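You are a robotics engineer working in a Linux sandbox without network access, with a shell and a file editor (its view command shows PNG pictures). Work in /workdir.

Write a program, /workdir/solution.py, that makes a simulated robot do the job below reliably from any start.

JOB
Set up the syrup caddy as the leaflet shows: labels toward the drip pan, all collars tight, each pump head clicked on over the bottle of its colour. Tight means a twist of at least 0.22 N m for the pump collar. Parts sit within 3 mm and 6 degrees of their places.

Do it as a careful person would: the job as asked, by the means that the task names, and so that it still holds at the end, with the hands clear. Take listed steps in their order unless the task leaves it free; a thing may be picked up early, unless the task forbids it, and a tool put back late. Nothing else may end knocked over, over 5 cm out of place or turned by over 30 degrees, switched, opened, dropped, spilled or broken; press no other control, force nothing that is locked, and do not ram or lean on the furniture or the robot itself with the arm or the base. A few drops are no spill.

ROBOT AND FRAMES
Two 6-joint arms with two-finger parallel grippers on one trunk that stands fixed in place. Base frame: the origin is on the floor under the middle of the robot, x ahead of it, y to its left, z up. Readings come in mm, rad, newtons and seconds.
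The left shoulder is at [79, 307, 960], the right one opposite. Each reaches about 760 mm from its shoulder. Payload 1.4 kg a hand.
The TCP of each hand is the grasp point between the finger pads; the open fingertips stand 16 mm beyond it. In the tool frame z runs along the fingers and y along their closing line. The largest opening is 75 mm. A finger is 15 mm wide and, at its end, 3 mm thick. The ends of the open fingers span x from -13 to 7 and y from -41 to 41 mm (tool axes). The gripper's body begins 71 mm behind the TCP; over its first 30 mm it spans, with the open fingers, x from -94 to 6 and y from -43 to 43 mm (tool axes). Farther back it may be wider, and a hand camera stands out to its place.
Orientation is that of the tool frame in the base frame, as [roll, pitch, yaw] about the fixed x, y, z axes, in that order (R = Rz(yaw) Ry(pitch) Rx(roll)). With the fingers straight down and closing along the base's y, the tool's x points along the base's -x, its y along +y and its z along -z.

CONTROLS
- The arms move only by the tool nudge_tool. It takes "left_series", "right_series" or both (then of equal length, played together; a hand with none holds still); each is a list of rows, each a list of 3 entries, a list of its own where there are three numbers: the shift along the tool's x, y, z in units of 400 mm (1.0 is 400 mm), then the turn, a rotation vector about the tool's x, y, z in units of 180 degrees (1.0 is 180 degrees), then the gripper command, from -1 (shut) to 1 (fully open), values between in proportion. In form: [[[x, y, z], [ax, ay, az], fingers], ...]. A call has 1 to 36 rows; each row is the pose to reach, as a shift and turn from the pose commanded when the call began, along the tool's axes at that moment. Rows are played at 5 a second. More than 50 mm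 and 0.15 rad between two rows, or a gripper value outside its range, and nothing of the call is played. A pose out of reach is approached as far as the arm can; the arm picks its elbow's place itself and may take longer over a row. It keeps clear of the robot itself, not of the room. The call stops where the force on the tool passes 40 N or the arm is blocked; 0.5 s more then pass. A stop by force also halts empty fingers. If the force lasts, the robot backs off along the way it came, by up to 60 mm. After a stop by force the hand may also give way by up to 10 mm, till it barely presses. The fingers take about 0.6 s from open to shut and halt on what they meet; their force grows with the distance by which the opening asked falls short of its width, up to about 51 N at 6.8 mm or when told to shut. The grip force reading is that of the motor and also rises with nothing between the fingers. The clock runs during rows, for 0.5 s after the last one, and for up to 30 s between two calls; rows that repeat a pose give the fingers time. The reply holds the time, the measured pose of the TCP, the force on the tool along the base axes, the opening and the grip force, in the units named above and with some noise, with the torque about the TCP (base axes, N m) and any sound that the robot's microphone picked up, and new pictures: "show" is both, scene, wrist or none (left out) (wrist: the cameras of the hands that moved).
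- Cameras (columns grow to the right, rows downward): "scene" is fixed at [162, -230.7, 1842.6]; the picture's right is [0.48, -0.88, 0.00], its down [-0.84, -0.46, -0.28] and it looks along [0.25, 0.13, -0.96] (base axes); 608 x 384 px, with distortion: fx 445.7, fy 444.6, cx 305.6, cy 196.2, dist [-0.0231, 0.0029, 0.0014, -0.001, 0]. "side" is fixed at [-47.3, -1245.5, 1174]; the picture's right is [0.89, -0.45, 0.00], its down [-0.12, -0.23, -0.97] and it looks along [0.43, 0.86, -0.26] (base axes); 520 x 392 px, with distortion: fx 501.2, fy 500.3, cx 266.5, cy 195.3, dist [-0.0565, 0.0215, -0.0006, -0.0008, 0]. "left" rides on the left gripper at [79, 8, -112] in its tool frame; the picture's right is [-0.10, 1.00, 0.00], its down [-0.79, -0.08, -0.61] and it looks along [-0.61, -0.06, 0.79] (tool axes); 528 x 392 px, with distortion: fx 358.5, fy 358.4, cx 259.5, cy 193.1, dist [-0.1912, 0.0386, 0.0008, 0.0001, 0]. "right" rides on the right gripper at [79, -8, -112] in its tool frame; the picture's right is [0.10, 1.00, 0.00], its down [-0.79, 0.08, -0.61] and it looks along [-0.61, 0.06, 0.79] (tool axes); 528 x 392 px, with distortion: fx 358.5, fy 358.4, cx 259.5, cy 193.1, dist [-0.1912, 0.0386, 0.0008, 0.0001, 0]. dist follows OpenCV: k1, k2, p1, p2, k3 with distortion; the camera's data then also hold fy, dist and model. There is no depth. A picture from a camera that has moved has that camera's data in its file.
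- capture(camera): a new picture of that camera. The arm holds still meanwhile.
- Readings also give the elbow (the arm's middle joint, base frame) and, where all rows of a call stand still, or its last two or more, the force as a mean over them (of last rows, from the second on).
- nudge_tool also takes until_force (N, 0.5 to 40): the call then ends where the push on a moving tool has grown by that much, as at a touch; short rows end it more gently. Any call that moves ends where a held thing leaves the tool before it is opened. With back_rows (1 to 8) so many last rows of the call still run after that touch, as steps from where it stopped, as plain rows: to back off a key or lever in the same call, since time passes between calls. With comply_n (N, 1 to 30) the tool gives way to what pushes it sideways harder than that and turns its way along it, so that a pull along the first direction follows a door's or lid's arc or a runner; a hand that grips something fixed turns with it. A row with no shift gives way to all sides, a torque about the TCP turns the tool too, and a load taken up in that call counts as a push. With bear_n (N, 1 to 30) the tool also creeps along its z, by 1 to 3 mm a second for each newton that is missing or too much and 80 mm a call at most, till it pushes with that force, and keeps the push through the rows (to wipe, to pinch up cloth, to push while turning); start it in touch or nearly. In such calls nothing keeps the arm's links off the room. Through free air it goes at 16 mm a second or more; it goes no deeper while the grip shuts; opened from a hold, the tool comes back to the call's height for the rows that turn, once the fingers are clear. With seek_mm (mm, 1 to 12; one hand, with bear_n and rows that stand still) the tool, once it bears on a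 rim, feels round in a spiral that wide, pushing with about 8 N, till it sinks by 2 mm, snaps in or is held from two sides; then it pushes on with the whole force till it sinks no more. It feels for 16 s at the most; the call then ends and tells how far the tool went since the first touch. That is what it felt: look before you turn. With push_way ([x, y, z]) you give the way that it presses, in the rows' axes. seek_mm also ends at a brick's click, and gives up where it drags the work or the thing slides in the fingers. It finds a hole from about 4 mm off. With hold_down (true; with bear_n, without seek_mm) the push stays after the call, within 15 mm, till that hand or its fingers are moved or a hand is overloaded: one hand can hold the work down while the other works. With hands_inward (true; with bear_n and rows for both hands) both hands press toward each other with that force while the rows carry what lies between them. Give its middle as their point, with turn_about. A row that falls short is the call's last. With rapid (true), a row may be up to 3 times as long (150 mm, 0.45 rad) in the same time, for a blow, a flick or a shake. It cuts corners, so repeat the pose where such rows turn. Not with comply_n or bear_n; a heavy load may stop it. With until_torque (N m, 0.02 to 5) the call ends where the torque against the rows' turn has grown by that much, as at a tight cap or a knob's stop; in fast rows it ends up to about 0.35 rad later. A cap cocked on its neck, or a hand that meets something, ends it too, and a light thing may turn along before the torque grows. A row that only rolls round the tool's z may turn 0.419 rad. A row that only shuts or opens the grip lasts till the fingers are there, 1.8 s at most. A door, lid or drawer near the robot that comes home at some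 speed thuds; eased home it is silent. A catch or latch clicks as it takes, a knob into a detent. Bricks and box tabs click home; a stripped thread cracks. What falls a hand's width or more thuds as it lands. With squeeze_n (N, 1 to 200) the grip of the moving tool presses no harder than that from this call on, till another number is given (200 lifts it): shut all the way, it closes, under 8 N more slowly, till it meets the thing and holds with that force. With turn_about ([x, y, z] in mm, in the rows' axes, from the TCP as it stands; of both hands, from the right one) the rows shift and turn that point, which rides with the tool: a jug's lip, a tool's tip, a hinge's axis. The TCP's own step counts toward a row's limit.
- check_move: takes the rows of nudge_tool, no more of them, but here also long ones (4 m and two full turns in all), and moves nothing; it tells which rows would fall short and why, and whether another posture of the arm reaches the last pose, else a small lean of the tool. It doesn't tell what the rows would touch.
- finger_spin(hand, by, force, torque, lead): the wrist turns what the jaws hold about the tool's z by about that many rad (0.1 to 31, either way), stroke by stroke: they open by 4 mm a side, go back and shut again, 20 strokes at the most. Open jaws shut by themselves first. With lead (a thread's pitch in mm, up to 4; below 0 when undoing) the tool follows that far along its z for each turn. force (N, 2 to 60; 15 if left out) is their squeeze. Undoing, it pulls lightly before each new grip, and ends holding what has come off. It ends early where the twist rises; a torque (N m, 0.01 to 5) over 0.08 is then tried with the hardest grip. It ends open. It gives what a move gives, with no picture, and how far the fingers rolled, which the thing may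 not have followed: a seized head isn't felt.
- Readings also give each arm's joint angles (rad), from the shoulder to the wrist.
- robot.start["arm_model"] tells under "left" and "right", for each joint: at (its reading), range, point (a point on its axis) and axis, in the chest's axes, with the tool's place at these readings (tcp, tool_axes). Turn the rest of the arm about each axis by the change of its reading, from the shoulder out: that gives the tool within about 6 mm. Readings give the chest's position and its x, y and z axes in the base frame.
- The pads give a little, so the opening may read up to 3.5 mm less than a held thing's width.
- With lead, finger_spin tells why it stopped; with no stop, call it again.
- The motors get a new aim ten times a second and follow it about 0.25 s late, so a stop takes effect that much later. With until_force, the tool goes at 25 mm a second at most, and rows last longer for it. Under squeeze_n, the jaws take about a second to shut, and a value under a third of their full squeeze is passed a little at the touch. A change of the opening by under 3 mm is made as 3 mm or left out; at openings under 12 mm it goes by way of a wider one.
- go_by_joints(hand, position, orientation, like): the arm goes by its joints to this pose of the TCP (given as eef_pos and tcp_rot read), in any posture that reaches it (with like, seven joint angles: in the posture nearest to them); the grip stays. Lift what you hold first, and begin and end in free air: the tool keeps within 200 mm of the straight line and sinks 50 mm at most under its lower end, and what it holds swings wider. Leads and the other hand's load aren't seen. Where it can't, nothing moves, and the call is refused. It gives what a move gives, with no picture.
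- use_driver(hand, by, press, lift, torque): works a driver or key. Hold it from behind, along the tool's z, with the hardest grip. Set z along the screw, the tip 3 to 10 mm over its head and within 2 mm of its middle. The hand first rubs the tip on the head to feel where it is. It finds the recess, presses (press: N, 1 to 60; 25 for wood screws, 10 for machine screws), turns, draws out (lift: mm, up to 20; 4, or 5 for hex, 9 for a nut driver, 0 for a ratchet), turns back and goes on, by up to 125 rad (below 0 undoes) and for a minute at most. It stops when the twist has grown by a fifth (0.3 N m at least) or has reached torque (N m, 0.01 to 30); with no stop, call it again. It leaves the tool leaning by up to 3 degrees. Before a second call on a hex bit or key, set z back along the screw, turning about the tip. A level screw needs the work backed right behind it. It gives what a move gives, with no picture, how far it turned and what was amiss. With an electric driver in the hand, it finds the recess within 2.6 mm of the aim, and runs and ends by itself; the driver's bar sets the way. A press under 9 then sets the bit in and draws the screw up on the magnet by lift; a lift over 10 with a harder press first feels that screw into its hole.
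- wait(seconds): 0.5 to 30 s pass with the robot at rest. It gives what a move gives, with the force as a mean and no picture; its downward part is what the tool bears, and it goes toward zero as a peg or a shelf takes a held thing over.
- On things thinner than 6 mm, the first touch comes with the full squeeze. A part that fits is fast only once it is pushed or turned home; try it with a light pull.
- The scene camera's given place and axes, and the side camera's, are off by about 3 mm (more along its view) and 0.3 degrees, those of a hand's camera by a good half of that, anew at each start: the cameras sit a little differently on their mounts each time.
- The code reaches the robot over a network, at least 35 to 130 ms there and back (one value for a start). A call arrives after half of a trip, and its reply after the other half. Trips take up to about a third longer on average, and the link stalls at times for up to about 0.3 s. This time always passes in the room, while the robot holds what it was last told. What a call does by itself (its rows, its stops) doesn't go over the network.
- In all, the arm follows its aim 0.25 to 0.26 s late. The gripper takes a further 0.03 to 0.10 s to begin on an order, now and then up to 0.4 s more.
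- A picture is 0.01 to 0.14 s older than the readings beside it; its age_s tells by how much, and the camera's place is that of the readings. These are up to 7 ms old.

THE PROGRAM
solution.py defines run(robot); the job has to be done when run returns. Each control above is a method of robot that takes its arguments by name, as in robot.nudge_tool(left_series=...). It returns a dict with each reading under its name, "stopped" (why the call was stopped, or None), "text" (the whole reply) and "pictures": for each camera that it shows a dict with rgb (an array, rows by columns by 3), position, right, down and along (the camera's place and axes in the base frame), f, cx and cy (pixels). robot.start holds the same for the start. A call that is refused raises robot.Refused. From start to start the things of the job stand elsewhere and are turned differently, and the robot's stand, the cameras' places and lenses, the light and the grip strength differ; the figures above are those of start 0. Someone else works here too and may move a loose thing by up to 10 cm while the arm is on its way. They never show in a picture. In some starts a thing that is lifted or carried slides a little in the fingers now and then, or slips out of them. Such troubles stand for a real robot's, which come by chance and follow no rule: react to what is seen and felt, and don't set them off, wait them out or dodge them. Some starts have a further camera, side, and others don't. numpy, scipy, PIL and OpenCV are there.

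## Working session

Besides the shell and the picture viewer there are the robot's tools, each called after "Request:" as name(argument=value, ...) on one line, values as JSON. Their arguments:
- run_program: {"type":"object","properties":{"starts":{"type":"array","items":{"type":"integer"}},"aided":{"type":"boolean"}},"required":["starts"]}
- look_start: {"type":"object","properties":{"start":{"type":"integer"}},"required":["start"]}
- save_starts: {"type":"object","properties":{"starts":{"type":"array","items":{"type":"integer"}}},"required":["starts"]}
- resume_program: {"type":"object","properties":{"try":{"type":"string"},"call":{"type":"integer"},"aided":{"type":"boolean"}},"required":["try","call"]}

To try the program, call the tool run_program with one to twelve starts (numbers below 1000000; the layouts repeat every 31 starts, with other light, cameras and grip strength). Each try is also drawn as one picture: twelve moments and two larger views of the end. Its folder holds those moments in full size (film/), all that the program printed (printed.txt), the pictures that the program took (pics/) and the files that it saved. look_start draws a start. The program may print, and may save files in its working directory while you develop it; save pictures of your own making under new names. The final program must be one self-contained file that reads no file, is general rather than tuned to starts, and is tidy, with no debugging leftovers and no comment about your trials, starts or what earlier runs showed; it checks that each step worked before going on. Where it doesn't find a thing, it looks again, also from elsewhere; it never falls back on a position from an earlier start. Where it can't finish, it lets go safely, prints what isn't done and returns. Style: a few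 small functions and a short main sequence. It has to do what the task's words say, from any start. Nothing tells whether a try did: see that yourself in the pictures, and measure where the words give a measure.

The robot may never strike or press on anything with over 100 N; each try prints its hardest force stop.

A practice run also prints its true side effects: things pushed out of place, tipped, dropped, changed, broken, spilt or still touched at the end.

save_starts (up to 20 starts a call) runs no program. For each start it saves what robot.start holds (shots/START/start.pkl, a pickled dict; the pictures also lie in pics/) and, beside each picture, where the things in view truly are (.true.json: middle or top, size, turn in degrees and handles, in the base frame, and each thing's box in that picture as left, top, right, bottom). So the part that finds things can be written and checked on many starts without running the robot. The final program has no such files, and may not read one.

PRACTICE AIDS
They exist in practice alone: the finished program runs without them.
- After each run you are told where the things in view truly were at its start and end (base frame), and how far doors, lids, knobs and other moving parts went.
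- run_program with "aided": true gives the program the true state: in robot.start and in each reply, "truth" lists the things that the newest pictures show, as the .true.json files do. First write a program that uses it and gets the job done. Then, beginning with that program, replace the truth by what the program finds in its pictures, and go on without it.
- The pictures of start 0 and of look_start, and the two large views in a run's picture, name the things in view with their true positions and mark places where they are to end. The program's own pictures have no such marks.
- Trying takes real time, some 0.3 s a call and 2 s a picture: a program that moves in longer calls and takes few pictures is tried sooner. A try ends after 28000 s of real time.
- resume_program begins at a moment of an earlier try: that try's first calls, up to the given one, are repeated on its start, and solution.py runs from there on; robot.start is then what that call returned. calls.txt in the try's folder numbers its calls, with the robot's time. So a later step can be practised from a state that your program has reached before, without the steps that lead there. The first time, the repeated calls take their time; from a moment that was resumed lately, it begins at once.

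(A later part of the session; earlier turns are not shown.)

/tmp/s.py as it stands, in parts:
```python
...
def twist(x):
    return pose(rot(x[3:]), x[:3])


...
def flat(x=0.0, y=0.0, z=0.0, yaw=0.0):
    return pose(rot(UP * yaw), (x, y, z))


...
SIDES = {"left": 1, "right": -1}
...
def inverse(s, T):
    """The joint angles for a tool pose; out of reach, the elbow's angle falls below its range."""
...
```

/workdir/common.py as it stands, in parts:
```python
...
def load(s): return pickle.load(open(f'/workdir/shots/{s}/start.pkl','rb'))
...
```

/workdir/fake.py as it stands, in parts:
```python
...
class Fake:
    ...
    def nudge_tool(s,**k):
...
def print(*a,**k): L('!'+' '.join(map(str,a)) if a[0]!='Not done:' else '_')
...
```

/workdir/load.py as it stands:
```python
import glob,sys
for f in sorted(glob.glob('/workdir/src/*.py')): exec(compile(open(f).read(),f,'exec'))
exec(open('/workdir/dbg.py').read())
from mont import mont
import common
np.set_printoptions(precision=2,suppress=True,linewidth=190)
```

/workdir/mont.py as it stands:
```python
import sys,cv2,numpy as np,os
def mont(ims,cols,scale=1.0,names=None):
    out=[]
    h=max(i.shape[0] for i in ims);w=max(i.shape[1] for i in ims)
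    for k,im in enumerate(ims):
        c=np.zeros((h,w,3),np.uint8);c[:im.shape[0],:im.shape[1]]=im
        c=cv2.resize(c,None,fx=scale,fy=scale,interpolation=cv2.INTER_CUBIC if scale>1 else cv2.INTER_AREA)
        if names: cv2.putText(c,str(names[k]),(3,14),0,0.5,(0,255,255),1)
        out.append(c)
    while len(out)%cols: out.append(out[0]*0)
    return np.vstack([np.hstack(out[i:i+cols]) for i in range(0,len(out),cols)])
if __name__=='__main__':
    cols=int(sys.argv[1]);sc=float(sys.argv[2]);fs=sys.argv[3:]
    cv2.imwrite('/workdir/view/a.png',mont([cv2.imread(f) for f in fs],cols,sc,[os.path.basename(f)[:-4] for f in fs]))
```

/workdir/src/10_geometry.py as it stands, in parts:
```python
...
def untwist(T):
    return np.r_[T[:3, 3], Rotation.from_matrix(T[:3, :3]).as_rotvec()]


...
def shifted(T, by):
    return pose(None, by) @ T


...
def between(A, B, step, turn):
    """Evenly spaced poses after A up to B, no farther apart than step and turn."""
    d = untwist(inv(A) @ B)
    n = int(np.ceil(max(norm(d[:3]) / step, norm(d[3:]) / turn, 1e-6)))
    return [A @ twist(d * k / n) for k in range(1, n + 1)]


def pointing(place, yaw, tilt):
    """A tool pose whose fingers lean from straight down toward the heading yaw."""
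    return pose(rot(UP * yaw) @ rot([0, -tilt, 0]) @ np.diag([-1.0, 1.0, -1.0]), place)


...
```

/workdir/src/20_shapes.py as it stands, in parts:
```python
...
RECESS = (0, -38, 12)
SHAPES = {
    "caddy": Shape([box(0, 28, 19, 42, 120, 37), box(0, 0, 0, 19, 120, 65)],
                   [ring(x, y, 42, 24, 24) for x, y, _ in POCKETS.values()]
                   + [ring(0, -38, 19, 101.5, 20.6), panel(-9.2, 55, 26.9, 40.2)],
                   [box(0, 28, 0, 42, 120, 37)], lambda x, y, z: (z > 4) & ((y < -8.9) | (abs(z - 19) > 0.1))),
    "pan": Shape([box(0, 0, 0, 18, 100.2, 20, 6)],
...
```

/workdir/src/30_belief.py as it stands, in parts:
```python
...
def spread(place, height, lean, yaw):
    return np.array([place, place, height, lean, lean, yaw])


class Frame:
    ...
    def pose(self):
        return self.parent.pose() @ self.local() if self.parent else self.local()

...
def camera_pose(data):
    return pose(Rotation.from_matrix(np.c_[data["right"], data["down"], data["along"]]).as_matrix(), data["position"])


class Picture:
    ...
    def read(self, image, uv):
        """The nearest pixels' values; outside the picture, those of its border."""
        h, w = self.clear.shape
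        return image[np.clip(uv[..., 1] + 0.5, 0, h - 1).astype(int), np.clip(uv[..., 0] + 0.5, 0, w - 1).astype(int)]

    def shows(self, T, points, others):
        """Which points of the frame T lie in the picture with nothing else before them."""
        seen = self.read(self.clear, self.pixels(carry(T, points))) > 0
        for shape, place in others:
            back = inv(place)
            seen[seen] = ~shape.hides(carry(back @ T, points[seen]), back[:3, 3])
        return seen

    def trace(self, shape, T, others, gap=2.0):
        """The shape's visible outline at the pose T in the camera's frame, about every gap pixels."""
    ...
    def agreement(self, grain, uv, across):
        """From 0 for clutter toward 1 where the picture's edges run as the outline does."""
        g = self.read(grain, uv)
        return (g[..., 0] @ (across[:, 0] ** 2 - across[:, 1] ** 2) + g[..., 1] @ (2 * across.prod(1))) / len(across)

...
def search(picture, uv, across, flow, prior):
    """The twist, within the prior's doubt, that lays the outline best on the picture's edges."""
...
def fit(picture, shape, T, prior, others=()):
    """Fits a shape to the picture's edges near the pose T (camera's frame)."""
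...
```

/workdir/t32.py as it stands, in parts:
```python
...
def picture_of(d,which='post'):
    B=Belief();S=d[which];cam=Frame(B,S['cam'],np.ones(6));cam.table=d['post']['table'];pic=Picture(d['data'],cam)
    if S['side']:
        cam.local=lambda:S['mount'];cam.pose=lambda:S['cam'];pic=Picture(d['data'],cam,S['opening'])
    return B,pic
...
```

View /workdir/view/a.png

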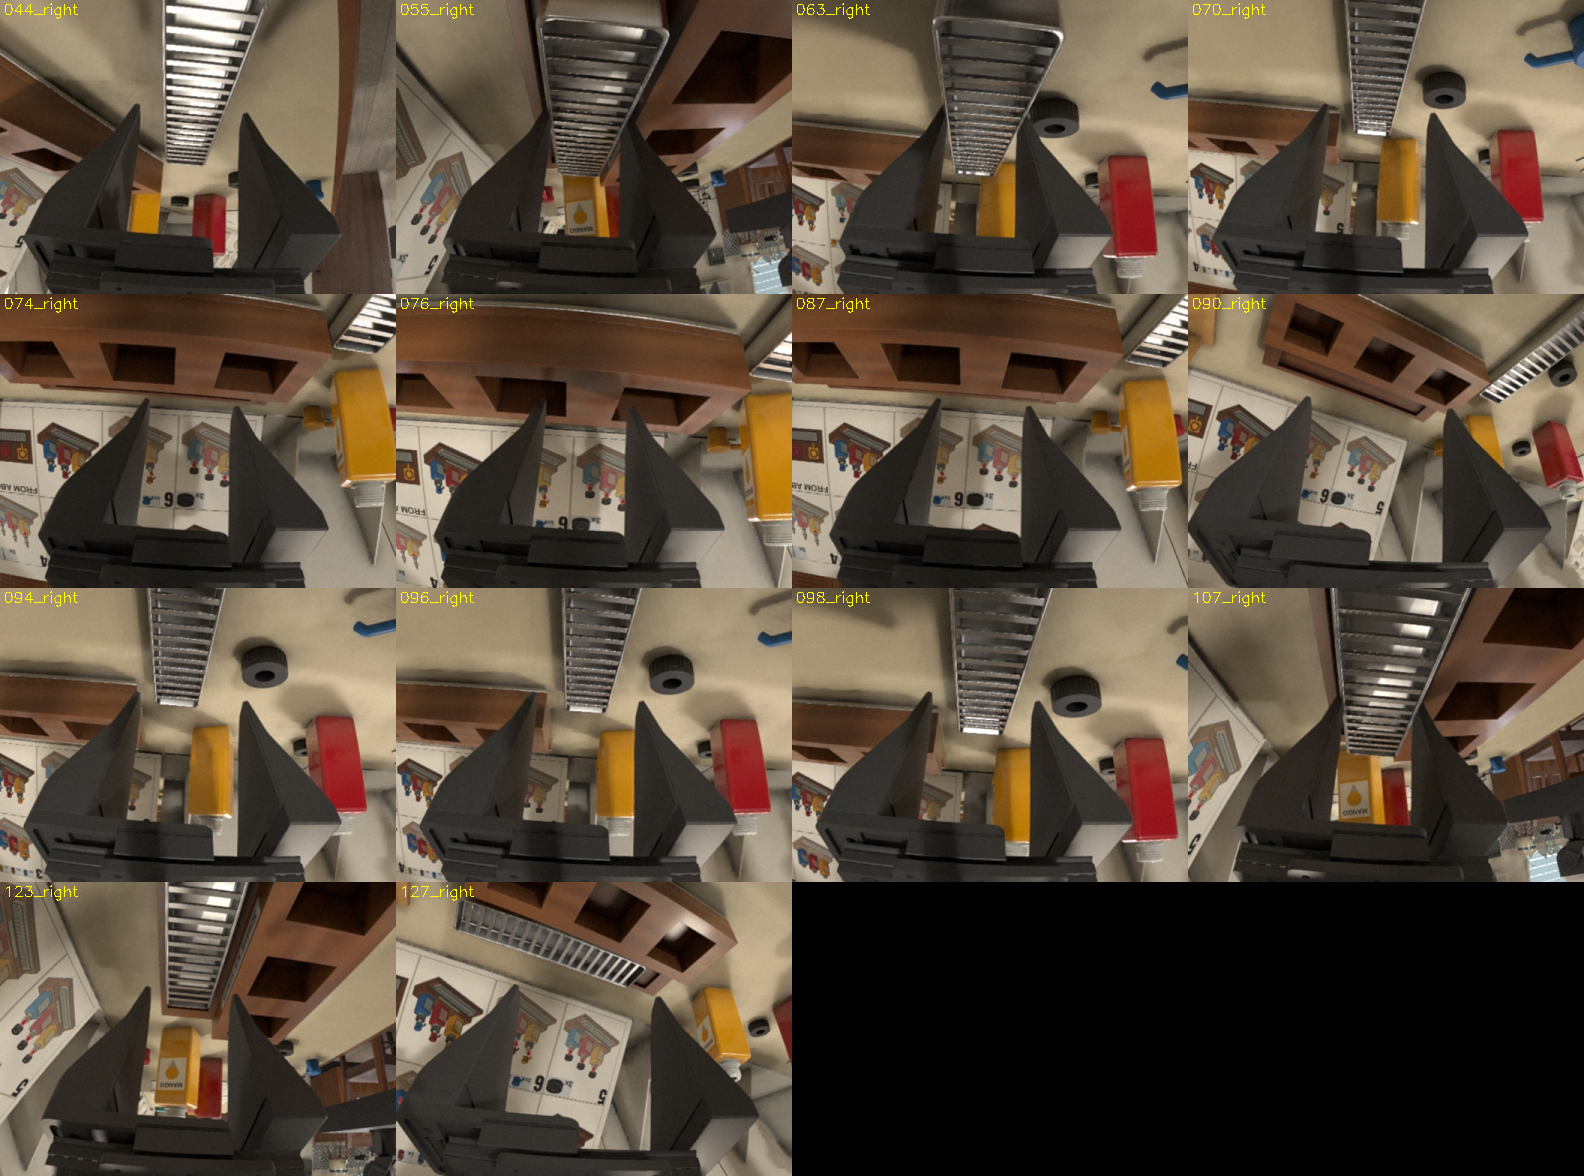

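```bash
cd /workdir && cat > t90.py <<'E'
exec(open('/workdir/load.py').read())
import json,os
for run in sorted(glob.glob('runs/03[037]_start*')):
    out=[]
    for f in sorted(glob.glob(run+'/pics/*_[lr][ei]*.json')):
        n=int(os.path.basename(f).split('_')[0]);side=f.split('_')[-1][:-5];d=json.load(open(f));s=SIDES[side]
        if n==0: continue
        m=pose(Rotation.from_matrix(np.c_[[-.1*s,1,0],[-.79,-.08*s,-.61],[-.61,-.06*s,.79]]).as_matrix(),(79,8*s,-112))
        T=camera_pose(d)@inv(m);q=inverse(s,T)
        if q[2]<0.85: out.append('%d%s:%.2f'%(n,side[0],q[2]))
    tr=[l.split(': ')[-1].strip() for l in open(run+'/printed.txt') if l.startswith('Trouble')] if os.path.exists(run+'/printed.txt') else []
    print(run[5:],int(run[-3:])%31,' '.join(out),'|',len(tr))
E
python3 t90.py | cut -c1-220
```

```text
030_start212 26 296r:0.75 465l:0.79 593r:0.84 643l:0.63 661l:0.81 672l:0.63 | 1
030_start213 27 162l:0.77 185r:0.83 353l:0.56 363l:0.76 375l:0.82 | 0
030_start214 28  | 0
030_start215 29 124l:0.80 | 3
030_start216 30 78l:0.83 | 0
030_start217 0  | 0
030_start218 1 75r:0.62 106r:0.66 108r:0.69 133r:0.81 152l:0.79 170r:0.54 | 1
030_start219 2 143l:0.85 | 0
030_start220 3 48r:0.69 314r:0.79 652r:0.51 654r:0.59 675r:0.81 697r:0.61 699r:0.52 | 2
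030_start221 4 212r:0.70 214r:0.68 605r:0.57 607r:0.66 | 0
030_start222 5 147l:0.83 154l:0.77 168l:0.79 | 0
030_start223 6 312l:0.85 | 2
033_start224 7 49r:0.78 404l:0.50 412l:0.76 425l:0.84 | 1
033_start225 8  | 1
033_start226 9  | 2
033_start227 10 146l:0.73 203r:0.83 571l:0.80 586l:0.77 608r:0.81 610r:0.80 | 0
033_start228 11 72r:0.79 135l:0.84 614r:0.80 616r:0.84 | 0
033_start229 12  | 0
033_start230 13 34r:0.72 90r:0.81 165r:0.72 | 1
033_start231 14  | 2
033_start232 15 198l:0.80 201l:0.80 | 1
033_start233 16 84r:0.82 87r:0.84 367r:0.85 369r:0.75 618r:0.66 620r:0.78 | 1
033_start234 17 585r:0.81 587r:0.79 | 1
033_start235 18 359l:0.70 367l:0.84 | 0
037_start236 19  | 1
037_start237 20 609l:0.80 620l:0.76 630l:0.74 636l:0.84 640r:0.77 642r:0.76 701r:0.78 703r:0.79 | 1
037_start238 21 55r:0.60 107r:0.69 | 5
037_start239 22 48r:0.82 135l:0.84 173l:0.65 186l:0.80 595l:0.84 625r:0.80 639r:0.79 | 0
037_start240 23  | 1
037_start241 24  | 0
037_start242 25 49r:0.70 584r:0.74 586r:0.76 | 0
037_start243 26 48r:0.80 388r:0.75 554l:0.84 756l:0.83 770l:0.81 | 2
037_start244 27 108r:0.73 121r:0.74 628r:0.68 630r:0.75 | 5
037_start245 28 331r:0.74 | 0
037_start246 29 78r:0.64 123r:0.84 139l:0.83 | 0
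037_start247 30 80l:0.81 | 0
```

```bash
cd /workdir && cat > e_jit.py <<'E'
def run(robot):
    def reading(r): return pose(Rotation.from_euler("xyz", r["right_tcp_rot"]).as_matrix(), r["right_eef_pos"])
    S={'cmd':reading(robot.start)}
    def go(T,rep=1):
        path=between(S['cmd'],T,30,.1)+[T]*rep
        steps=[untwist(inv(S['cmd'])@P) for P in path]
        r=robot.nudge_tool(right_series=[[list(d[:3]/400),list(d[3:]/np.pi),1] for d in steps]);S['cmd']=T
        if r['stopped'] or 'reach' in r['text']: print('!!',r['stopped'],[l for l in r['text'].splitlines() if 'reach' in l])
        return r
    def place(q3,yaw,tilt,z):
        lo,hi=300,800
        for _ in range(25):
            m=(lo+hi)/2;T=pointing((60+m*np.cos(.2),-300+m*np.sin(.2),z),yaw,tilt)
            lo,hi=(m,hi) if inverse(-1,T)[2]>q3 else (lo,m)
        return T
    for yaw,tilt in ((.2+1.3,.45),(.2,.3),(.2-1.3,.2)):
        print('yaw',yaw,'tilt',tilt)
        go(place(1.5,yaw,tilt,980))
        for q3 in (.9,.8,.72,.66,.6,.55,.5,.46):
            T=place(q3,yaw,tilt,960);out=[]
            for k in range(4):
                a=go(shifted(T,(0,0,.3*(k%2))),2+k%2)
                b=robot.wait(seconds=.5)
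                out.append(norm(np.subtract(a['right_eef_pos'],b['right_eef_pos'])))
            print(' q3 cmd',q3,'read',b['right_joint angles'][3],'jitter',np.round(out,1),'lag',(T-reading(b))[:3,3].round(1))
        go(place(1.5,yaw,tilt,980))
E
cat src/10_geometry.py e_jit.py > solution.py
```

```text
(no output)
```

Request:
run_program(starts=[0])

```text
start 0: the program ran to its end; ended at 238 s after 198 calls; force stops 0; side effects: none; picture: runs/040_start0/film.png
truly, at the start (base frame, mm): syrup caddy middle [529.0, -218.0, 761.0], turned -92.0 degrees; yellow syrup bottle middle [502.0, -42.0, 803.0], turned 173.0 degrees; syrup pump middle [479.0, -461.0, 819.0], turned -79.0 degrees; red syrup bottle middle [548.0, 140.0, 803.0], turned 167.0 degrees; syrup pump middle [538.0, -449.0, 819.0], turned -79.0 degrees; blue syrup bottle middle [589.0, 34.0, 803.0], turned 38.0 degrees; syrup pump middle [597.0, -438.0, 819.0], turned -79.0 degrees; steel drip pan middle [333.0, -394.0, 749.0], turned 99.0 degrees; pump collar middle [404.0, 84.0, 748.0], turned -157.0 degrees; yellow pump head middle [475.0, 151.0, 752.0], turned -18.0 degrees; pump collar middle [370.0, -253.0, 748.0], turned 165.0 degrees; red pump head middle [435.0, -38.0, 752.0], turned -11.0 degrees; pump collar middle [408.0, -181.0, 748.0], turned -61.0 degrees; blue pump head middle [367.0, 3.0, 752.0], turned -20.0 degrees; white welcome box right back ear middle [385.0, 476.0, 741.0], turned to 0.0 degrees (shut 90.0, open 0.0); white welcome box right lid wing middle [394.0, 362.0, 741.0], turned to 0.0 degrees (shut 90.0, open 0.0)
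truly, at the end (base frame, mm): syrup caddy middle [529.0, -218.0, 761.0], turned -92.0 degrees; yellow syrup bottle middle [502.0, -42.0, 803.0], turned 173.0 degrees; syrup pump middle [479.0, -461.0, 819.0], turned -79.0 degrees; red syrup bottle middle [548.0, 140.0, 803.0], turned 167.0 degrees; syrup pump middle [538.0, -449.0, 819.0], turned -79.0 degrees; blue syrup bottle middle [589.0, 34.0, 803.0], turned 38.0 degrees; syrup pump middle [597.0, -438.0, 819.0], turned -79.0 degrees; steel drip pan middle [333.0, -394.0, 749.0], turned 99.0 degrees; pump collar middle [404.0, 84.0, 748.0], turned -157.0 degrees; yellow pump head middle [475.0, 151.0, 752.0], turned -18.0 degrees; pump collar middle [370.0, -253.0, 748.0], turned 165.0 degrees; red pump head middle [435.0, -38.0, 752.0], turned -11.0 degrees; pump collar middle [408.0, -181.0, 748.0], turned -61.0 degrees; blue pump head middle [367.0, 3.0, 752.0], turned -20.0 degrees; white welcome box right back ear middle [385.0, 476.0, 741.0], turned to 0.0 degrees (shut 90.0, open 0.0); white welcome box right lid wing middle [394.0, 362.0, 741.0], turned to 0.0 degrees (shut 90.0, open 0.0)
truly, parts that move: white welcome box right back ear turns from 90 (shut) to 0 (open) degrees: 0 at the start, 0 to 0 on the way, 0 at the end; white welcome box right lid wing turns from 90 (shut) to 0 (open) degrees: 0 at the start, 0 to 0 on the way, 0 at the end
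yaw 1.5 tilt 0.45
 q3 cmd 0.9 read 0.892 jitter [0.1 0.1 0.  0.1] lag [-1.8  2.6 -5.3]
 q3 cmd 0.8 read 0.799 jitter [0.  0.  0.1 0. ] lag [-1.5  1.4 -3.9]
 q3 cmd 0.72 read 0.705 jitter [0.1 0.1 0.1 0.1] lag [-1.6  1.6 -4.8]
 q3 cmd 0.66 read 0.661 jitter [0.  0.1 0.  0. ] lag [-3.4  1.8 -4.9]
 q3 cmd 0.6 read 0.618 jitter [0.2 0.  0.1 0. ] lag [-7.6  0.8 -3.1]
 q3 cmd 0.55 read 0.593 jitter [0.  0.  0.1 0.3] lag [-9.5  0.8 -4.2]
!! None ['right hand out of reach, approached as far as the arm can: row 1 (row 1: joint 4 at its end (1 is at the shoulder); short by 4.0 mm and 0.0 rad)']
 q3 cmd 0.5 read 0.597 jitter [0.1 0.3 0.4 0.1] lag [-6.7  1.1 -2.4]
 q3 cmd 0.46 read 0.592 jitter [0.1 0.1 0.  0.1] lag [-6.5  1.2 -4. ]
yaw 0.2 tilt 0.3
 q3 cmd 0.9 read 0.96 jitter [0.1 0.  0.1 0. ] lag [ 3.3  0.1 -3.8]
 q3 cmd 0.8 read 0.869 jitter [0.  0.1 0.1 0.1] lag [ 3.9 -0.4 -4.5]
 q3 cmd 0.72 read 0.805 jitter [0.  0.1 0.1 0.2] lag [ 3.4 -0.7 -3.1]
 q3 cmd 0.66 read 0.742 jitter [0.1 0.  0.  0.1] lag [ 3.  -0.4 -3.1]
 q3 cmd 0.6 read 0.705 jitter [0.1 0.  0.1 0. ] lag [ 3.8 -0.6 -3.6]
 q3 cmd 0.55 read 0.646 jitter [0.1 0.  0.  0.1] lag [ 2.5 -0.6 -4.3]
 q3 cmd 0.5 read 0.609 jitter [0.  0.  0.  0.1] lag [ 2.7 -0.3 -4.4]
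 q3 cmd 0.46 read 0.586 jitter [0.1 0.1 0.  0. ] lag [ 2.7 -0.2 -4.8]
yaw -1.1 tilt 0.2
 q3 cmd 0.9 read 0.974 jitter [0.  0.  0.1 0. ] lag [ 5.2 -1.3 -3.4]
 q3 cmd 0.8 read 0.874 jitter [0.1 0.  0.1 0.1] lag [ 3.  -1.6 -2.1]
 q3 cmd 0.72 read 0.791 jitter [0.1 0.1 0.  0.1] lag [ 2.3 -1.2 -2.5]
 q3 cmd 0.66 read 0.744 jitter [0.1 0.1 0.  0.1] lag [ 1.4 -1.2 -3.5]
 q3 cmd 0.6 read 0.717 jitter [0.1 0.1 0.  0. ] lag [-0.1 -1.5 -2.7]
 q3 cmd 0.55 read 0.693 jitter [0.1 0.1 0.2 0. ] lag [-2.  -1.1 -0.4]
!! None ['right hand out of reach, approached as far as the arm can: row 1 (row 1: joint 4 at its end (1 is at the shoulder); short by 4.0 mm and 0.0 rad)']
 q3 cmd 0.5 read 0.707 jitter [0.  0.1 0.2 0.2] lag [2.3 0.1 3.4]
 q3 cmd 0.46 read 0.698 jitter [0.  0.  0.  0.1] lag [ 2.  -0.   0.3]
```

```bash
cd /workdir && cp old/solution_037.py solution.py; cat t32.py | head -30; cat t88.py; ls -d runs/*/o | wc -l; ls -d runs/*/o | sed 's/runs\///; s/\/o//' | tr '\n' ' '
```

```text
"""find() scores on saved pictures: true hit (colour/agreement) and the best false alternative"""
exec(open('/workdir/load.py').read())
def picture_of(d,which='post'):
    B=Belief();S=d[which];cam=Frame(B,S['cam'],np.ones(6));cam.table=d['post']['table'];pic=Picture(d['data'],cam)
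    if S['side']:
        cam.local=lambda:S['mount'];cam.pose=lambda:S['cam'];pic=Picture(d['data'],cam,S['opening'])
    return B,pic
def scores(pic,t,others,low,high):
    got=[];f=fit;m=match
    r=find(pic,t,others,(low+high)/2,(high-low)/2);return r
class C: room=Cell.room
def best(pic,t,ts):
    r=[(s,T) for s,T in find(pic,t,around(pic,None,ts),C.low,C.high) if C().room(carry(T,t.shape.footprint),[(u.shape,u.pose()) for u in ts])>-5];return r[0] if r else (0,None)
if __name__=='__main__':
  for s in eval(sys.argv[1]):
    fs=sorted(glob.glob('runs/018_start%d/o/*.pkl'%s))[:5]
    tr=[x for x in pickle.load(open(fs[0],'rb'))['truth'] if kind_of(x)[0] and kind_of(x)[0]!='pump'];TB={}
    if not any(kind_of(x)[0]=='rack' for x in tr):
        ps=np.array([x['centre'] for x in pickle.load(open(fs[0],'rb'))['truth'] if kind_of(x)[0]=='pump']);v=ps[ps[:,0].argmax()]-ps[ps[:,0].argmin()];tr.append(dict(name='rack',centre=ps.mean(0),foot_top_z=[740],yaw=np.degrees(np.arctan2(v[1],v[0]))))
    for f in fs:
        d=pickle.load(open(f,'rb'));B,pic=picture_of(d);S=d['post'];out=[]
        off=np.median([T[:3,3]-min((tpose(x) for x in tr if kind_of(x)==(k,c)),key=lambda P:norm(P[:3,3]-T[:3,3]))[:3,3] for k,c,T,*_ in S['things'] if k not in('pump','rack')],0)*[1,1,0]
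        ts=[]
        for x in tr:
            t=Thing(B,*kind_of(x));c=[T for k,col,T,*_ in S['things'] if (k,col)==kind_of(x) and norm(T[:2,3]-tpose(x)[:2,3])<25]
            t.put(c[0] if c else shifted(tpose(x),off),np.ones(6));ts.append(t)
        pic.camera.table=TB.get(S['side'],np.array([0.07,-0.17,5.05]));balance(pic,ts if S['side'] else []);TB[S['side']]=pic.camera.table;t0=time.process_time()
        if not S['side']: e=front_edge(pic);C.low=np.array([e,[t for t in ts if t.kind=='rack'][0].pose()[1,3]-30]);C.high=np.array([e+380,600])
        for t in ts:
            T=inv(pic.camera.pose())@t.pose();oth=around(pic,t,ts);share=pic.trace(t.shape,T,oth)[3]
exec(open('/workdir/t32.py').read().split("class C")[0])
for f in sorted(glob.glob('runs/038_start238/o/*.pkl')):
    n=int(f[-8:-4])
    if not 30<=n<=135: continue
    d=pickle.load(open(f,'rb'));S=d['post'];A=d['pre']
    if not S['side']: continue
    s=SIDES[S['side']]
    reading=camera_pose(d['data'])@inv(S['mount'])
    print(n,'q',inverse(s,reading),'jump',(untwist(inv(A['cam'])@S['cam'])*[1,1,1,57,57,57]).round(1),'tool',S['tool'][:3,3].round(),'yaw',round(np.degrees(yaw_of(S['tool']))),'tilt',round(np.degrees(tilt_of(S['tool']))))
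88
011_start28 012_start28 013_start28 014_start28 015_start28 016_start17 016_start28 016_start3 017_start28 018_start11 018_start13 018_start14 018_start16 018_start2 018_start21 018_start22 018_start27 018_start30 018_start4 018_start6 018_start8 019_start0 019_start1 019_start10 019_start12 019_start13 019_start2 019_start3 019_start4 019_start5 019_start6 019_start8 019_start9 021_start63 021_start69 021_start73 021_start76 021_start77 021_start78 021_start79 021_start82 021_start83 021_start84 021_start88 021_start91 022_start106 022_start111 022_start112 022_start116 022_start117 022_start118 022_start120 022_start121 022_start123 022_start93 022_start94 022_start96 023_start126 023_start127 023_start128 023_start129 023_start130 023_start131 024_start129 024_start130 024_start131 024_start132 024_start133 024_start134 028_start310 028_start311 028_start312 028_start313 029_start314 029_start315 029_start316 029_start317 034_start234 035_start226 035_start234 036_start40 036_start41 036_start42 036_start44 038_start238 038_start240 038_start243 038_start244 
```

```bash
cd /workdir && cat > t91.py <<'E'
exec(open('/workdir/t32.py').read().split("class C")[0])
import re
rows=[]
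for run in sorted(glob.glob('runs/02[1-4]_*')+glob.glob('runs/03[4-8]_*')):
    try: txt=open(run+'/say.txt').read()
    except OSError: continue
    m=re.search(r'\[(\d+) \d+s\] == slide the caddy',txt)
    if not m: continue
    try: d=pickle.load(open(run+'/o/%04d.pkl'%int(m[1]),'rb'))
    except OSError: continue
    S=d['post'];B,pic=picture_of(d);back=inv(S['cam'])
    pan=[T for k,c,T,*_ in S['things'] if k=='pan'][0];others=[(SHAPES[k],back@T) for k,c,T,*_ in S['things'] if k!='pan']
    ends=[pic.shows(back@pan,np.array([[x,y,18.] for y in (-18,0,18)]),others).mean() for x in (-100,100)]
    ag=[fit(pic,SHAPES['pan'],back@pan@flat(x),np.diag(spread(1,1,.005,.005)**2),others).agreement for x in (-22,-11,0,11,22)]
    out=[]
    for sg in (4,8,14):
        r=[]
        for x in (0,8,-11,16,-25,25):
            f=fit(pic,SHAPES['pan'],back@pan@flat(x),np.diag(np.array([sg,4,2,.02,.02,.02])**2),others);r.append(x+f.twist[0])
        out.append(r)
    rows.append(out)
    print(run[5:],np.round(ends,1),np.round(np.array(ag)-ag[2],2),'%.2f'%ag[2],*[np.round(r).astype(int) for r in out],flush=True)
print((np.abs(rows)<3).mean(0))
E
OMP_NUM_THREADS=1 python3 t91.py | cut -c1-200
```

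```text
024_start129 [1. 1.] [-0.05 -0.03  0.   -0.03 -0.03] 0.87 [  0   0  -1  11 -22  22] [  0   0   0  10 -22  10] [ 0  0  0 10  0 10]
024_start130 [1. 1.] [-0.08 -0.05  0.   -0.02 -0.04] 0.74 [  0   0   0  11 -22  22] [  0   0   0   0 -11  11] [ 0  0  0  0  0 11]
024_start131 [1. 1.] [-0.08 -0.04  0.   -0.02 -0.05] 0.81 [  0   0   0  11 -22  22] [ 0  0  0  0  0 11] [0 0 0 0 0 0]
024_start132 [1. 1.] [-0.1  -0.05  0.   -0.03 -0.08] 0.69 [  0   0   0  11 -22  22] [ 0  0  0 11  0 11] [0 0 0 0 0 0]
024_start133 [1. 1.] [-0.07 -0.05  0.   -0.03 -0.03] 0.73 [  0  11   0  11 -22  22] [ 0  0  0 11  0 22] [ 0  0  0 11  0 33]
024_start134 [1. 1.] [-0.08 -0.07  0.   -0.03 -0.04] 0.73 [  0  11   0  11 -22  22] [  0   0   0   0 -11  22] [ 0  0  0  0  0 11]
034_start234 [1. 1.] [-0.08 -0.05  0.   -0.02 -0.02] 0.64 [  0  11   0  11 -22  22] [  0   0   0  11 -11  22] [ 0  0  0 11  0 44]
035_start226 [1. 1.] [-0.07 -0.04  0.   -0.02 -0.02] 0.76 [  0   0   0  11 -22  22] [  0   0   0  11 -11  22] [ 0  0  0  0  0 22]
035_start234 [1. 1.] [-0.09 -0.05  0.   -0.01 -0.02] 0.63 [  0  11   0  11 -22  22] [ 0  0  0 11  0 11] [ 0  0  0 11  0  0]
036_start40 [1. 1.] [-0.06 -0.04  0.   -0.03 -0.04] 0.78 [  0   0 -11  11 -22  22] [  0   0   0   0 -22  22] [ 0  0  0  0  0 22]
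036_start41 [1. 1.] [-0.07 -0.04  0.   -0.03 -0.05] 0.80 [  0   0 -11  11 -21  23] [  0   0   0   0 -10  11] [0 0 0 0 0 0]
036_start42 [1. 1.] [-0.09 -0.04  0.   -0.01 -0.03] 0.81 [  0   0   0  11 -22  22] [ 0  0  0 11  0 22] [0 0 0 0 0 0]
036_start44 [1. 1.] [-0.05 -0.03  0.   -0.   -0.01] 0.77 [  0  11 -11  11 -22  22] [  0  11   0  11 -11  22] [  0  11   0   0 -11  22]
038_start238 [1.  0.7] [-0.07 -0.03  0.   -0.02 -0.01] 0.83 [  0  11 -11  11 -22  22] [  0  11 -11   0 -11  22] [  0   0 -11   0 -11  22]
038_start240 [1. 1.] [-0.08 -0.05  0.   -0.03 -0.01] 0.70 [  0  11   0  22 -22  22] [  0   0   0  22 -11  22] [ 0  0  0 22  0 11]
038_start243 [0.3 1. ] [-0.01 -0.01  0.   -0.04 -0.06] 0.88 [  0   0 -11  11 -22  22] [  0   0   0  11 -22  22] [  0   0   0   0 -22  11]
038_start244 [1. 1.] [-0.08 -0.05  0.   -0.01 -0.01] 0.80 [  0  11   0  11 -22  22] [  0  11   0  11 -11  22] [ 0 11  0 11  0 22]
[[1.   0.53 0.71 0.   0.   0.  ]
 [1.   0.82 0.94 0.35 0.29 0.  ]
 [1.   0.88 0.94 0.65 0.82 0.29]]
```

```bash
cd /workdir && for f in runs/02[1-9]_*/say.txt runs/03[4-8]_*/say.txt; do awk -v r=$f '/== lay the drip pan/{on=1} /== slide the caddy/{on=0} on&&/   h \[/{sub(/.*h \[/,"[");p=p" "$0} END{if(p)print r,p}' $f; done | cut -c6-200; ls runs/021_start63 runs/022_start93; grep -h "look pan" runs/*/say.txt | sed 's/.*look pan q=\([-0-9.]*\).*/\1/' | sort -n | awk '{a[NR]=$1} END{for(i=1;i<=25;i++)printf a[i]" "; print NR}'
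```

```text
024_start129/say.txt  [ 0.   0.3 -0.6  0.1  0.1 -0.1]
024_start130/say.txt  [ 0.8  0.5 -1.6  0.4  0.1  0. ]
024_start131/say.txt  [-0.7  0.9 -1.   0.   0.  -0. ]
024_start132/say.txt  [-0.  -0.3 -1.   0.  -0.  -0.1]
024_start133/say.txt  [ 0.4  0.2  0.1 -0.1  0.   0. ]
024_start134/say.txt  [ 0.2  0.2 -0.6 -0.2  0.1 -0. ]
034_start234/say.txt  [-0.2 -1.  -0.6 -0.2  0.2  0.1]
035_start226/say.txt  [ 1.2  0.8 -1.2 -0.1 -0.  -0.1]
035_start234/say.txt  [ 0.5  0.4 -1.8  0.1 -0.1  0.2]
036_start40/say.txt  [ 1.  -0.1 -0.8  0.   0.1  0. ]
036_start41/say.txt  [ 0.   0.2 -0.8  0.3  0.2 -0.1]
036_start42/say.txt  [ 0.9 -1.8 -0.9 -0.5  0.  -0. ]
036_start44/say.txt  [ 3.3  0.7 -1.1 -0.1 -0.8  0.1]
038_start238/say.txt  [ 0.1  0.1 -1.2 -0.2 -0.5 -0.2]
038_start240/say.txt  [ 0.6 -2.   0.7 -0.4 -0.  -0.1]
038_start243/say.txt  [-0.3 -1.  -0.9 -0.3  0.1  0.2]
038_start244/say.txt  [-1.1  0.4 -1.7 -0.   0.1  0. ]
runs/021_start63:
calls.txt
film
film.png
o
pics
printed.txt
say.txt
solution.py

runs/022_start93:
calls.txt
film
film.png
o
pics
printed.txt
say.txt
solution.py
- - [214 0.03 0.44 0.61 0.63 0.64 0.64 0.65 0.66 0.67 0.68 0.69 0.69 0.69 0.70 0.70 0.70 0.70 0.71 0.71 0.71 0.71 0.71 373
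```

```bash
cd /workdir && cat > t92.py <<'E'
exec(open('/workdir/t32.py').read().split("class C")[0])
import re
M=[]
for run in sorted(glob.glob('runs/019_*')+glob.glob('runs/02[1-4]_*')+glob.glob('runs/03[4-8]_*')):
    out=[];seen=0
    for f in sorted(glob.glob(run+'/o/*.pkl'))[:45]:
        d=pickle.load(open(f,'rb'));S=d['post']
        if not S['side']: continue
        P={k:(T,h,a) for k,c,T,h,a,*_ in S['things']}
        if 'pan' not in P or 'caddy' not in P or P['pan'][1] or norm((inv(P['caddy'][0])@P['pan'][0])[:3,3]-RECESS)>8: continue
        seen+=1
        if seen!=2: continue
        B,pic=picture_of(d);back=inv(S['cam']);pan=P['pan'][0];others=[(SHAPES[k],back@T) for k,c,T,*_ in S['things'] if k!='pan']
        ends=[pic.shows(back@pan,np.array([[x,y,18.] for y in (-18,0,18)]),others).mean() for x in (-100,100)]
        ag=np.array([pic.agreement(pic.grain,*pic.trace(SHAPES['pan'],back@pan@flat(11*k),others,1)[:2]) for k in range(-3,4)])
        t=[x for x in d['truth'] if 'drip pan' in x['name']]
        print(run[5:],f[-8:-4],np.round(ends,1),np.round((ag-ag[3])*100).astype(int),'%.2f'%ag[3],t and t[0]['centre'][2],flush=True);M.append(np.delete(ag-ag[3],3).max())
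print(np.sort(M).round(3))
E
OMP_NUM_THREADS=1 python3 t92.py | cut -c1-200
```

```text
019_start0 0043 [1.  0.7] [-5 -4 -3  0 -3 -6 -6] 0.58 761.0
019_start1 0093 [0.  0.3] [ 21  10  -8   0 -14 -22 -30] 0.38 761.0
019_start10 0041 [0.3 0. ] [-2 -3 -1  0  0 -1 -1] 0.54 761.0
019_start12 0042 [1. 1.] [-14  -9  -6   0  -5  -6 -14] 0.72 761.0
019_start13 0041 [0.7 0.3] [-4 -2 -1  0 -1 -3 -7] 0.42 761.0
019_start2 0044 [0. 1.] [ 0 -1 -2  0 -1 -4 -6] 0.83 761.0
019_start3 0041 [0.  0.7] [ -1  -1  -4   0 -17 -25 -29] 0.72 761.0
019_start4 0039 [0.  0.7] [ -3  -2  -1   0  -6 -18 -27] 0.87 761.0
019_start5 0043 [0. 0.] [-19 -10  -5   0   0   0   0] 0.89 761.0
019_start6 0040 [0.  0.7] [  9   5   1   0   0 -10 -19] 0.63 765.0
019_start8 0040 [0.  0.7] [ -1  -3  -4   0  -7 -14 -21] 0.71 761.0
019_start9 0038 [0.  0.7] [ -2  -4  -4   0  -4 -12 -19] 0.65 761.0
021_start69 0040 [1. 1.] [-13  -9  -4   0  -3  -4  -4] 0.81 761.0
021_start73 0078 [1. 1.] [-16  -9  -5   0  -2  -4  -6] 0.81 761.0
021_start76 0075 [1. 1.] [-15  -9  -5   0  -3  -8 -13] 0.77 761.0
021_start77 0057 [1. 1.] [-13  -9  -5   0  -4  -8 -13] 0.86 761.0
021_start78 0041 [1. 1.] [-15 -10  -5   0  -6 -12 -15] 0.84 761.0
021_start79 0041 [1. 1.] [-13  -9  -5   0  -2  -3  -4] 0.71 761.0
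021_start82 0063 [1. 1.] [-11  -7  -4   0  -3  -5  -6] 0.76 761.0
021_start83 0094 [1. 1.] [-8 -5 -1  0  0  0 -1] 0.76 761.0
021_start84 0041 [1. 1.] [-11  -8  -5   0  -2  -2  -2] 0.74 761.0
021_start88 0042 [0.3 1. ] [ -2  -2  -1   0  -4  -7 -11] 0.86 761.0
022_start106 0041 [0.7 1. ] [-9 -6 -3  0 -1 -3 -4] 0.76 761.0
022_start111 0043 [1. 1.] [-13  -9  -5   0  -3  -2  -2] 0.73 761.0
022_start112 0040 [1. 1.] [-11  -8  -5   0  -3  -3  -3] 0.72 761.0
022_start116 0042 [1. 1.] [-12  -8  -5   0  -3  -2  -2] 0.71 761.0
022_start117 0054 [1. 1.] [-16 -10  -5   0  -2  -4  -6] 0.64 761.0
022_start118 0040 [1. 1.] [-15 -10  -5   0  -2  -5  -9] 0.66 761.0
022_start120 0040 [1. 1.] [-10  -7  -5   0  -2  -2  -3] 0.86 761.0
022_start121 0041 [1. 1.] [-9 -7 -4  0 -2 -3 -4] 0.84 761.0
022_start123 0041 [1.  0.7] [-12  -8  -3   0  -4  -8 -13] 0.86 761.0
022_start93 0042 [1. 1.] [-16 -10  -5   0  -3  -7 -10] 0.73 761.0
022_start94 0078 [1. 1.] [-12  -8  -3   0  -3  -7 -11] 0.80 761.0
022_start96 0044 [0. 1.] [ 1  0  0  0 -2 -5 -9] 0.83 761.0
023_start126 0042 [1. 1.] [-15  -9  -5   0  -3  -8 -12] 0.74 761.0
023_start127 0042 [0.3 1. ] [ 0  0 -1  0 -2 -6 -9] 0.76 761.0
023_start128 0043 [0.7 1. ] [-7 -6 -4  0 -3 -4 -6] 0.85 761.0
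023_start129 0043 [0.7 1. ] [-7 -4 -3  0 -4 -4 -6] 0.87 761.0
023_start130 0042 [1. 1.] [-13  -9  -5   0  -2  -4  -5] 0.75 761.0
023_start131 0042 [1. 1.] [-12  -8  -5   0  -4  -7  -7] 0.82 761.0
024_start129 0041 [1. 1.] [-9 -5 -3  0 -3 -4 -5] 0.88 761.0
024_start130 0043 [1. 1.] [-13  -8  -5   0  -2  -4  -6] 0.74 761.0
024_start131 0049 [1. 1.] [-14  -9  -5   0  -3  -5  -5] 0.81 761.0
024_start132 0038 [1. 1.] [-16 -11  -6   0  -3  -8 -10] 0.70 761.0
024_start133 0038 [1. 1.] [-10  -7  -4   0  -3  -3  -4] 0.73 761.0
024_start134 0041 [1. 1.] [-10  -8  -4   0  -2  -3  -3] 0.71 761.0
034_start234 0039 [1. 1.] [-13  -8  -5   0  -2  -2  -2] 0.65 []
035_start226 0041 [1. 1.] [-9 -6 -4  0 -2 -2 -3] 0.76 []
035_start234 0041 [1. 1.] [-14  -9  -5   0  -1  -2  -3] 0.63 []
036_start40 0038 [1. 1.] [-8 -6 -4  0 -3 -3 -4] 0.77 []
036_start41 0042 [1. 1.] [-9 -7 -4  0 -3 -5 -7] 0.80 []
036_start42 0060 [1. 1.] [-14  -9  -5   0  -2  -3  -5] 0.81 []
036_start44 0041 [1. 1.] [-8 -5 -3  0 -1 -1 -1] 0.77 []
038_start238 0132 [1.  0.7] [-11  -7  -3   0  -2  -1  -1] 0.84 []
038_start240 0041 [1. 1.] [-11  -8  -4   0  -3  -1  -1] 0.71 []
038_start243 0042 [0.3 1. ] [ -2  -1  -1   0  -4  -6 -11] 0.87 []
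038_start244 0039 [1. 1.] [-12  -8  -5   0  -1  -1  -1] 0.81 []
[-0.05 -0.05 -0.04 -0.04 -0.04 -0.03 -0.03 -0.03 -0.03 -0.03 -0.03 -0.03 -0.03 -0.03 -0.03 -0.03 -0.03 -0.03 -0.03 -0.03 -0.03 -0.02 -0.02 -0.02 -0.02 -0.02 -0.02 -0.02 -0.02 -0.02 -0.02
 -0.02 -0.02 -0.02 -0.02 -0.02 -0.02 -0.01 -0.01 -0.01 -0.01 -0.01 -0.01 -0.01 -0.01 -0.01 -0.01 -0.01 -0.01 -0.   -0.    0.    0.    0.    0.01  0.09  0.21]
```

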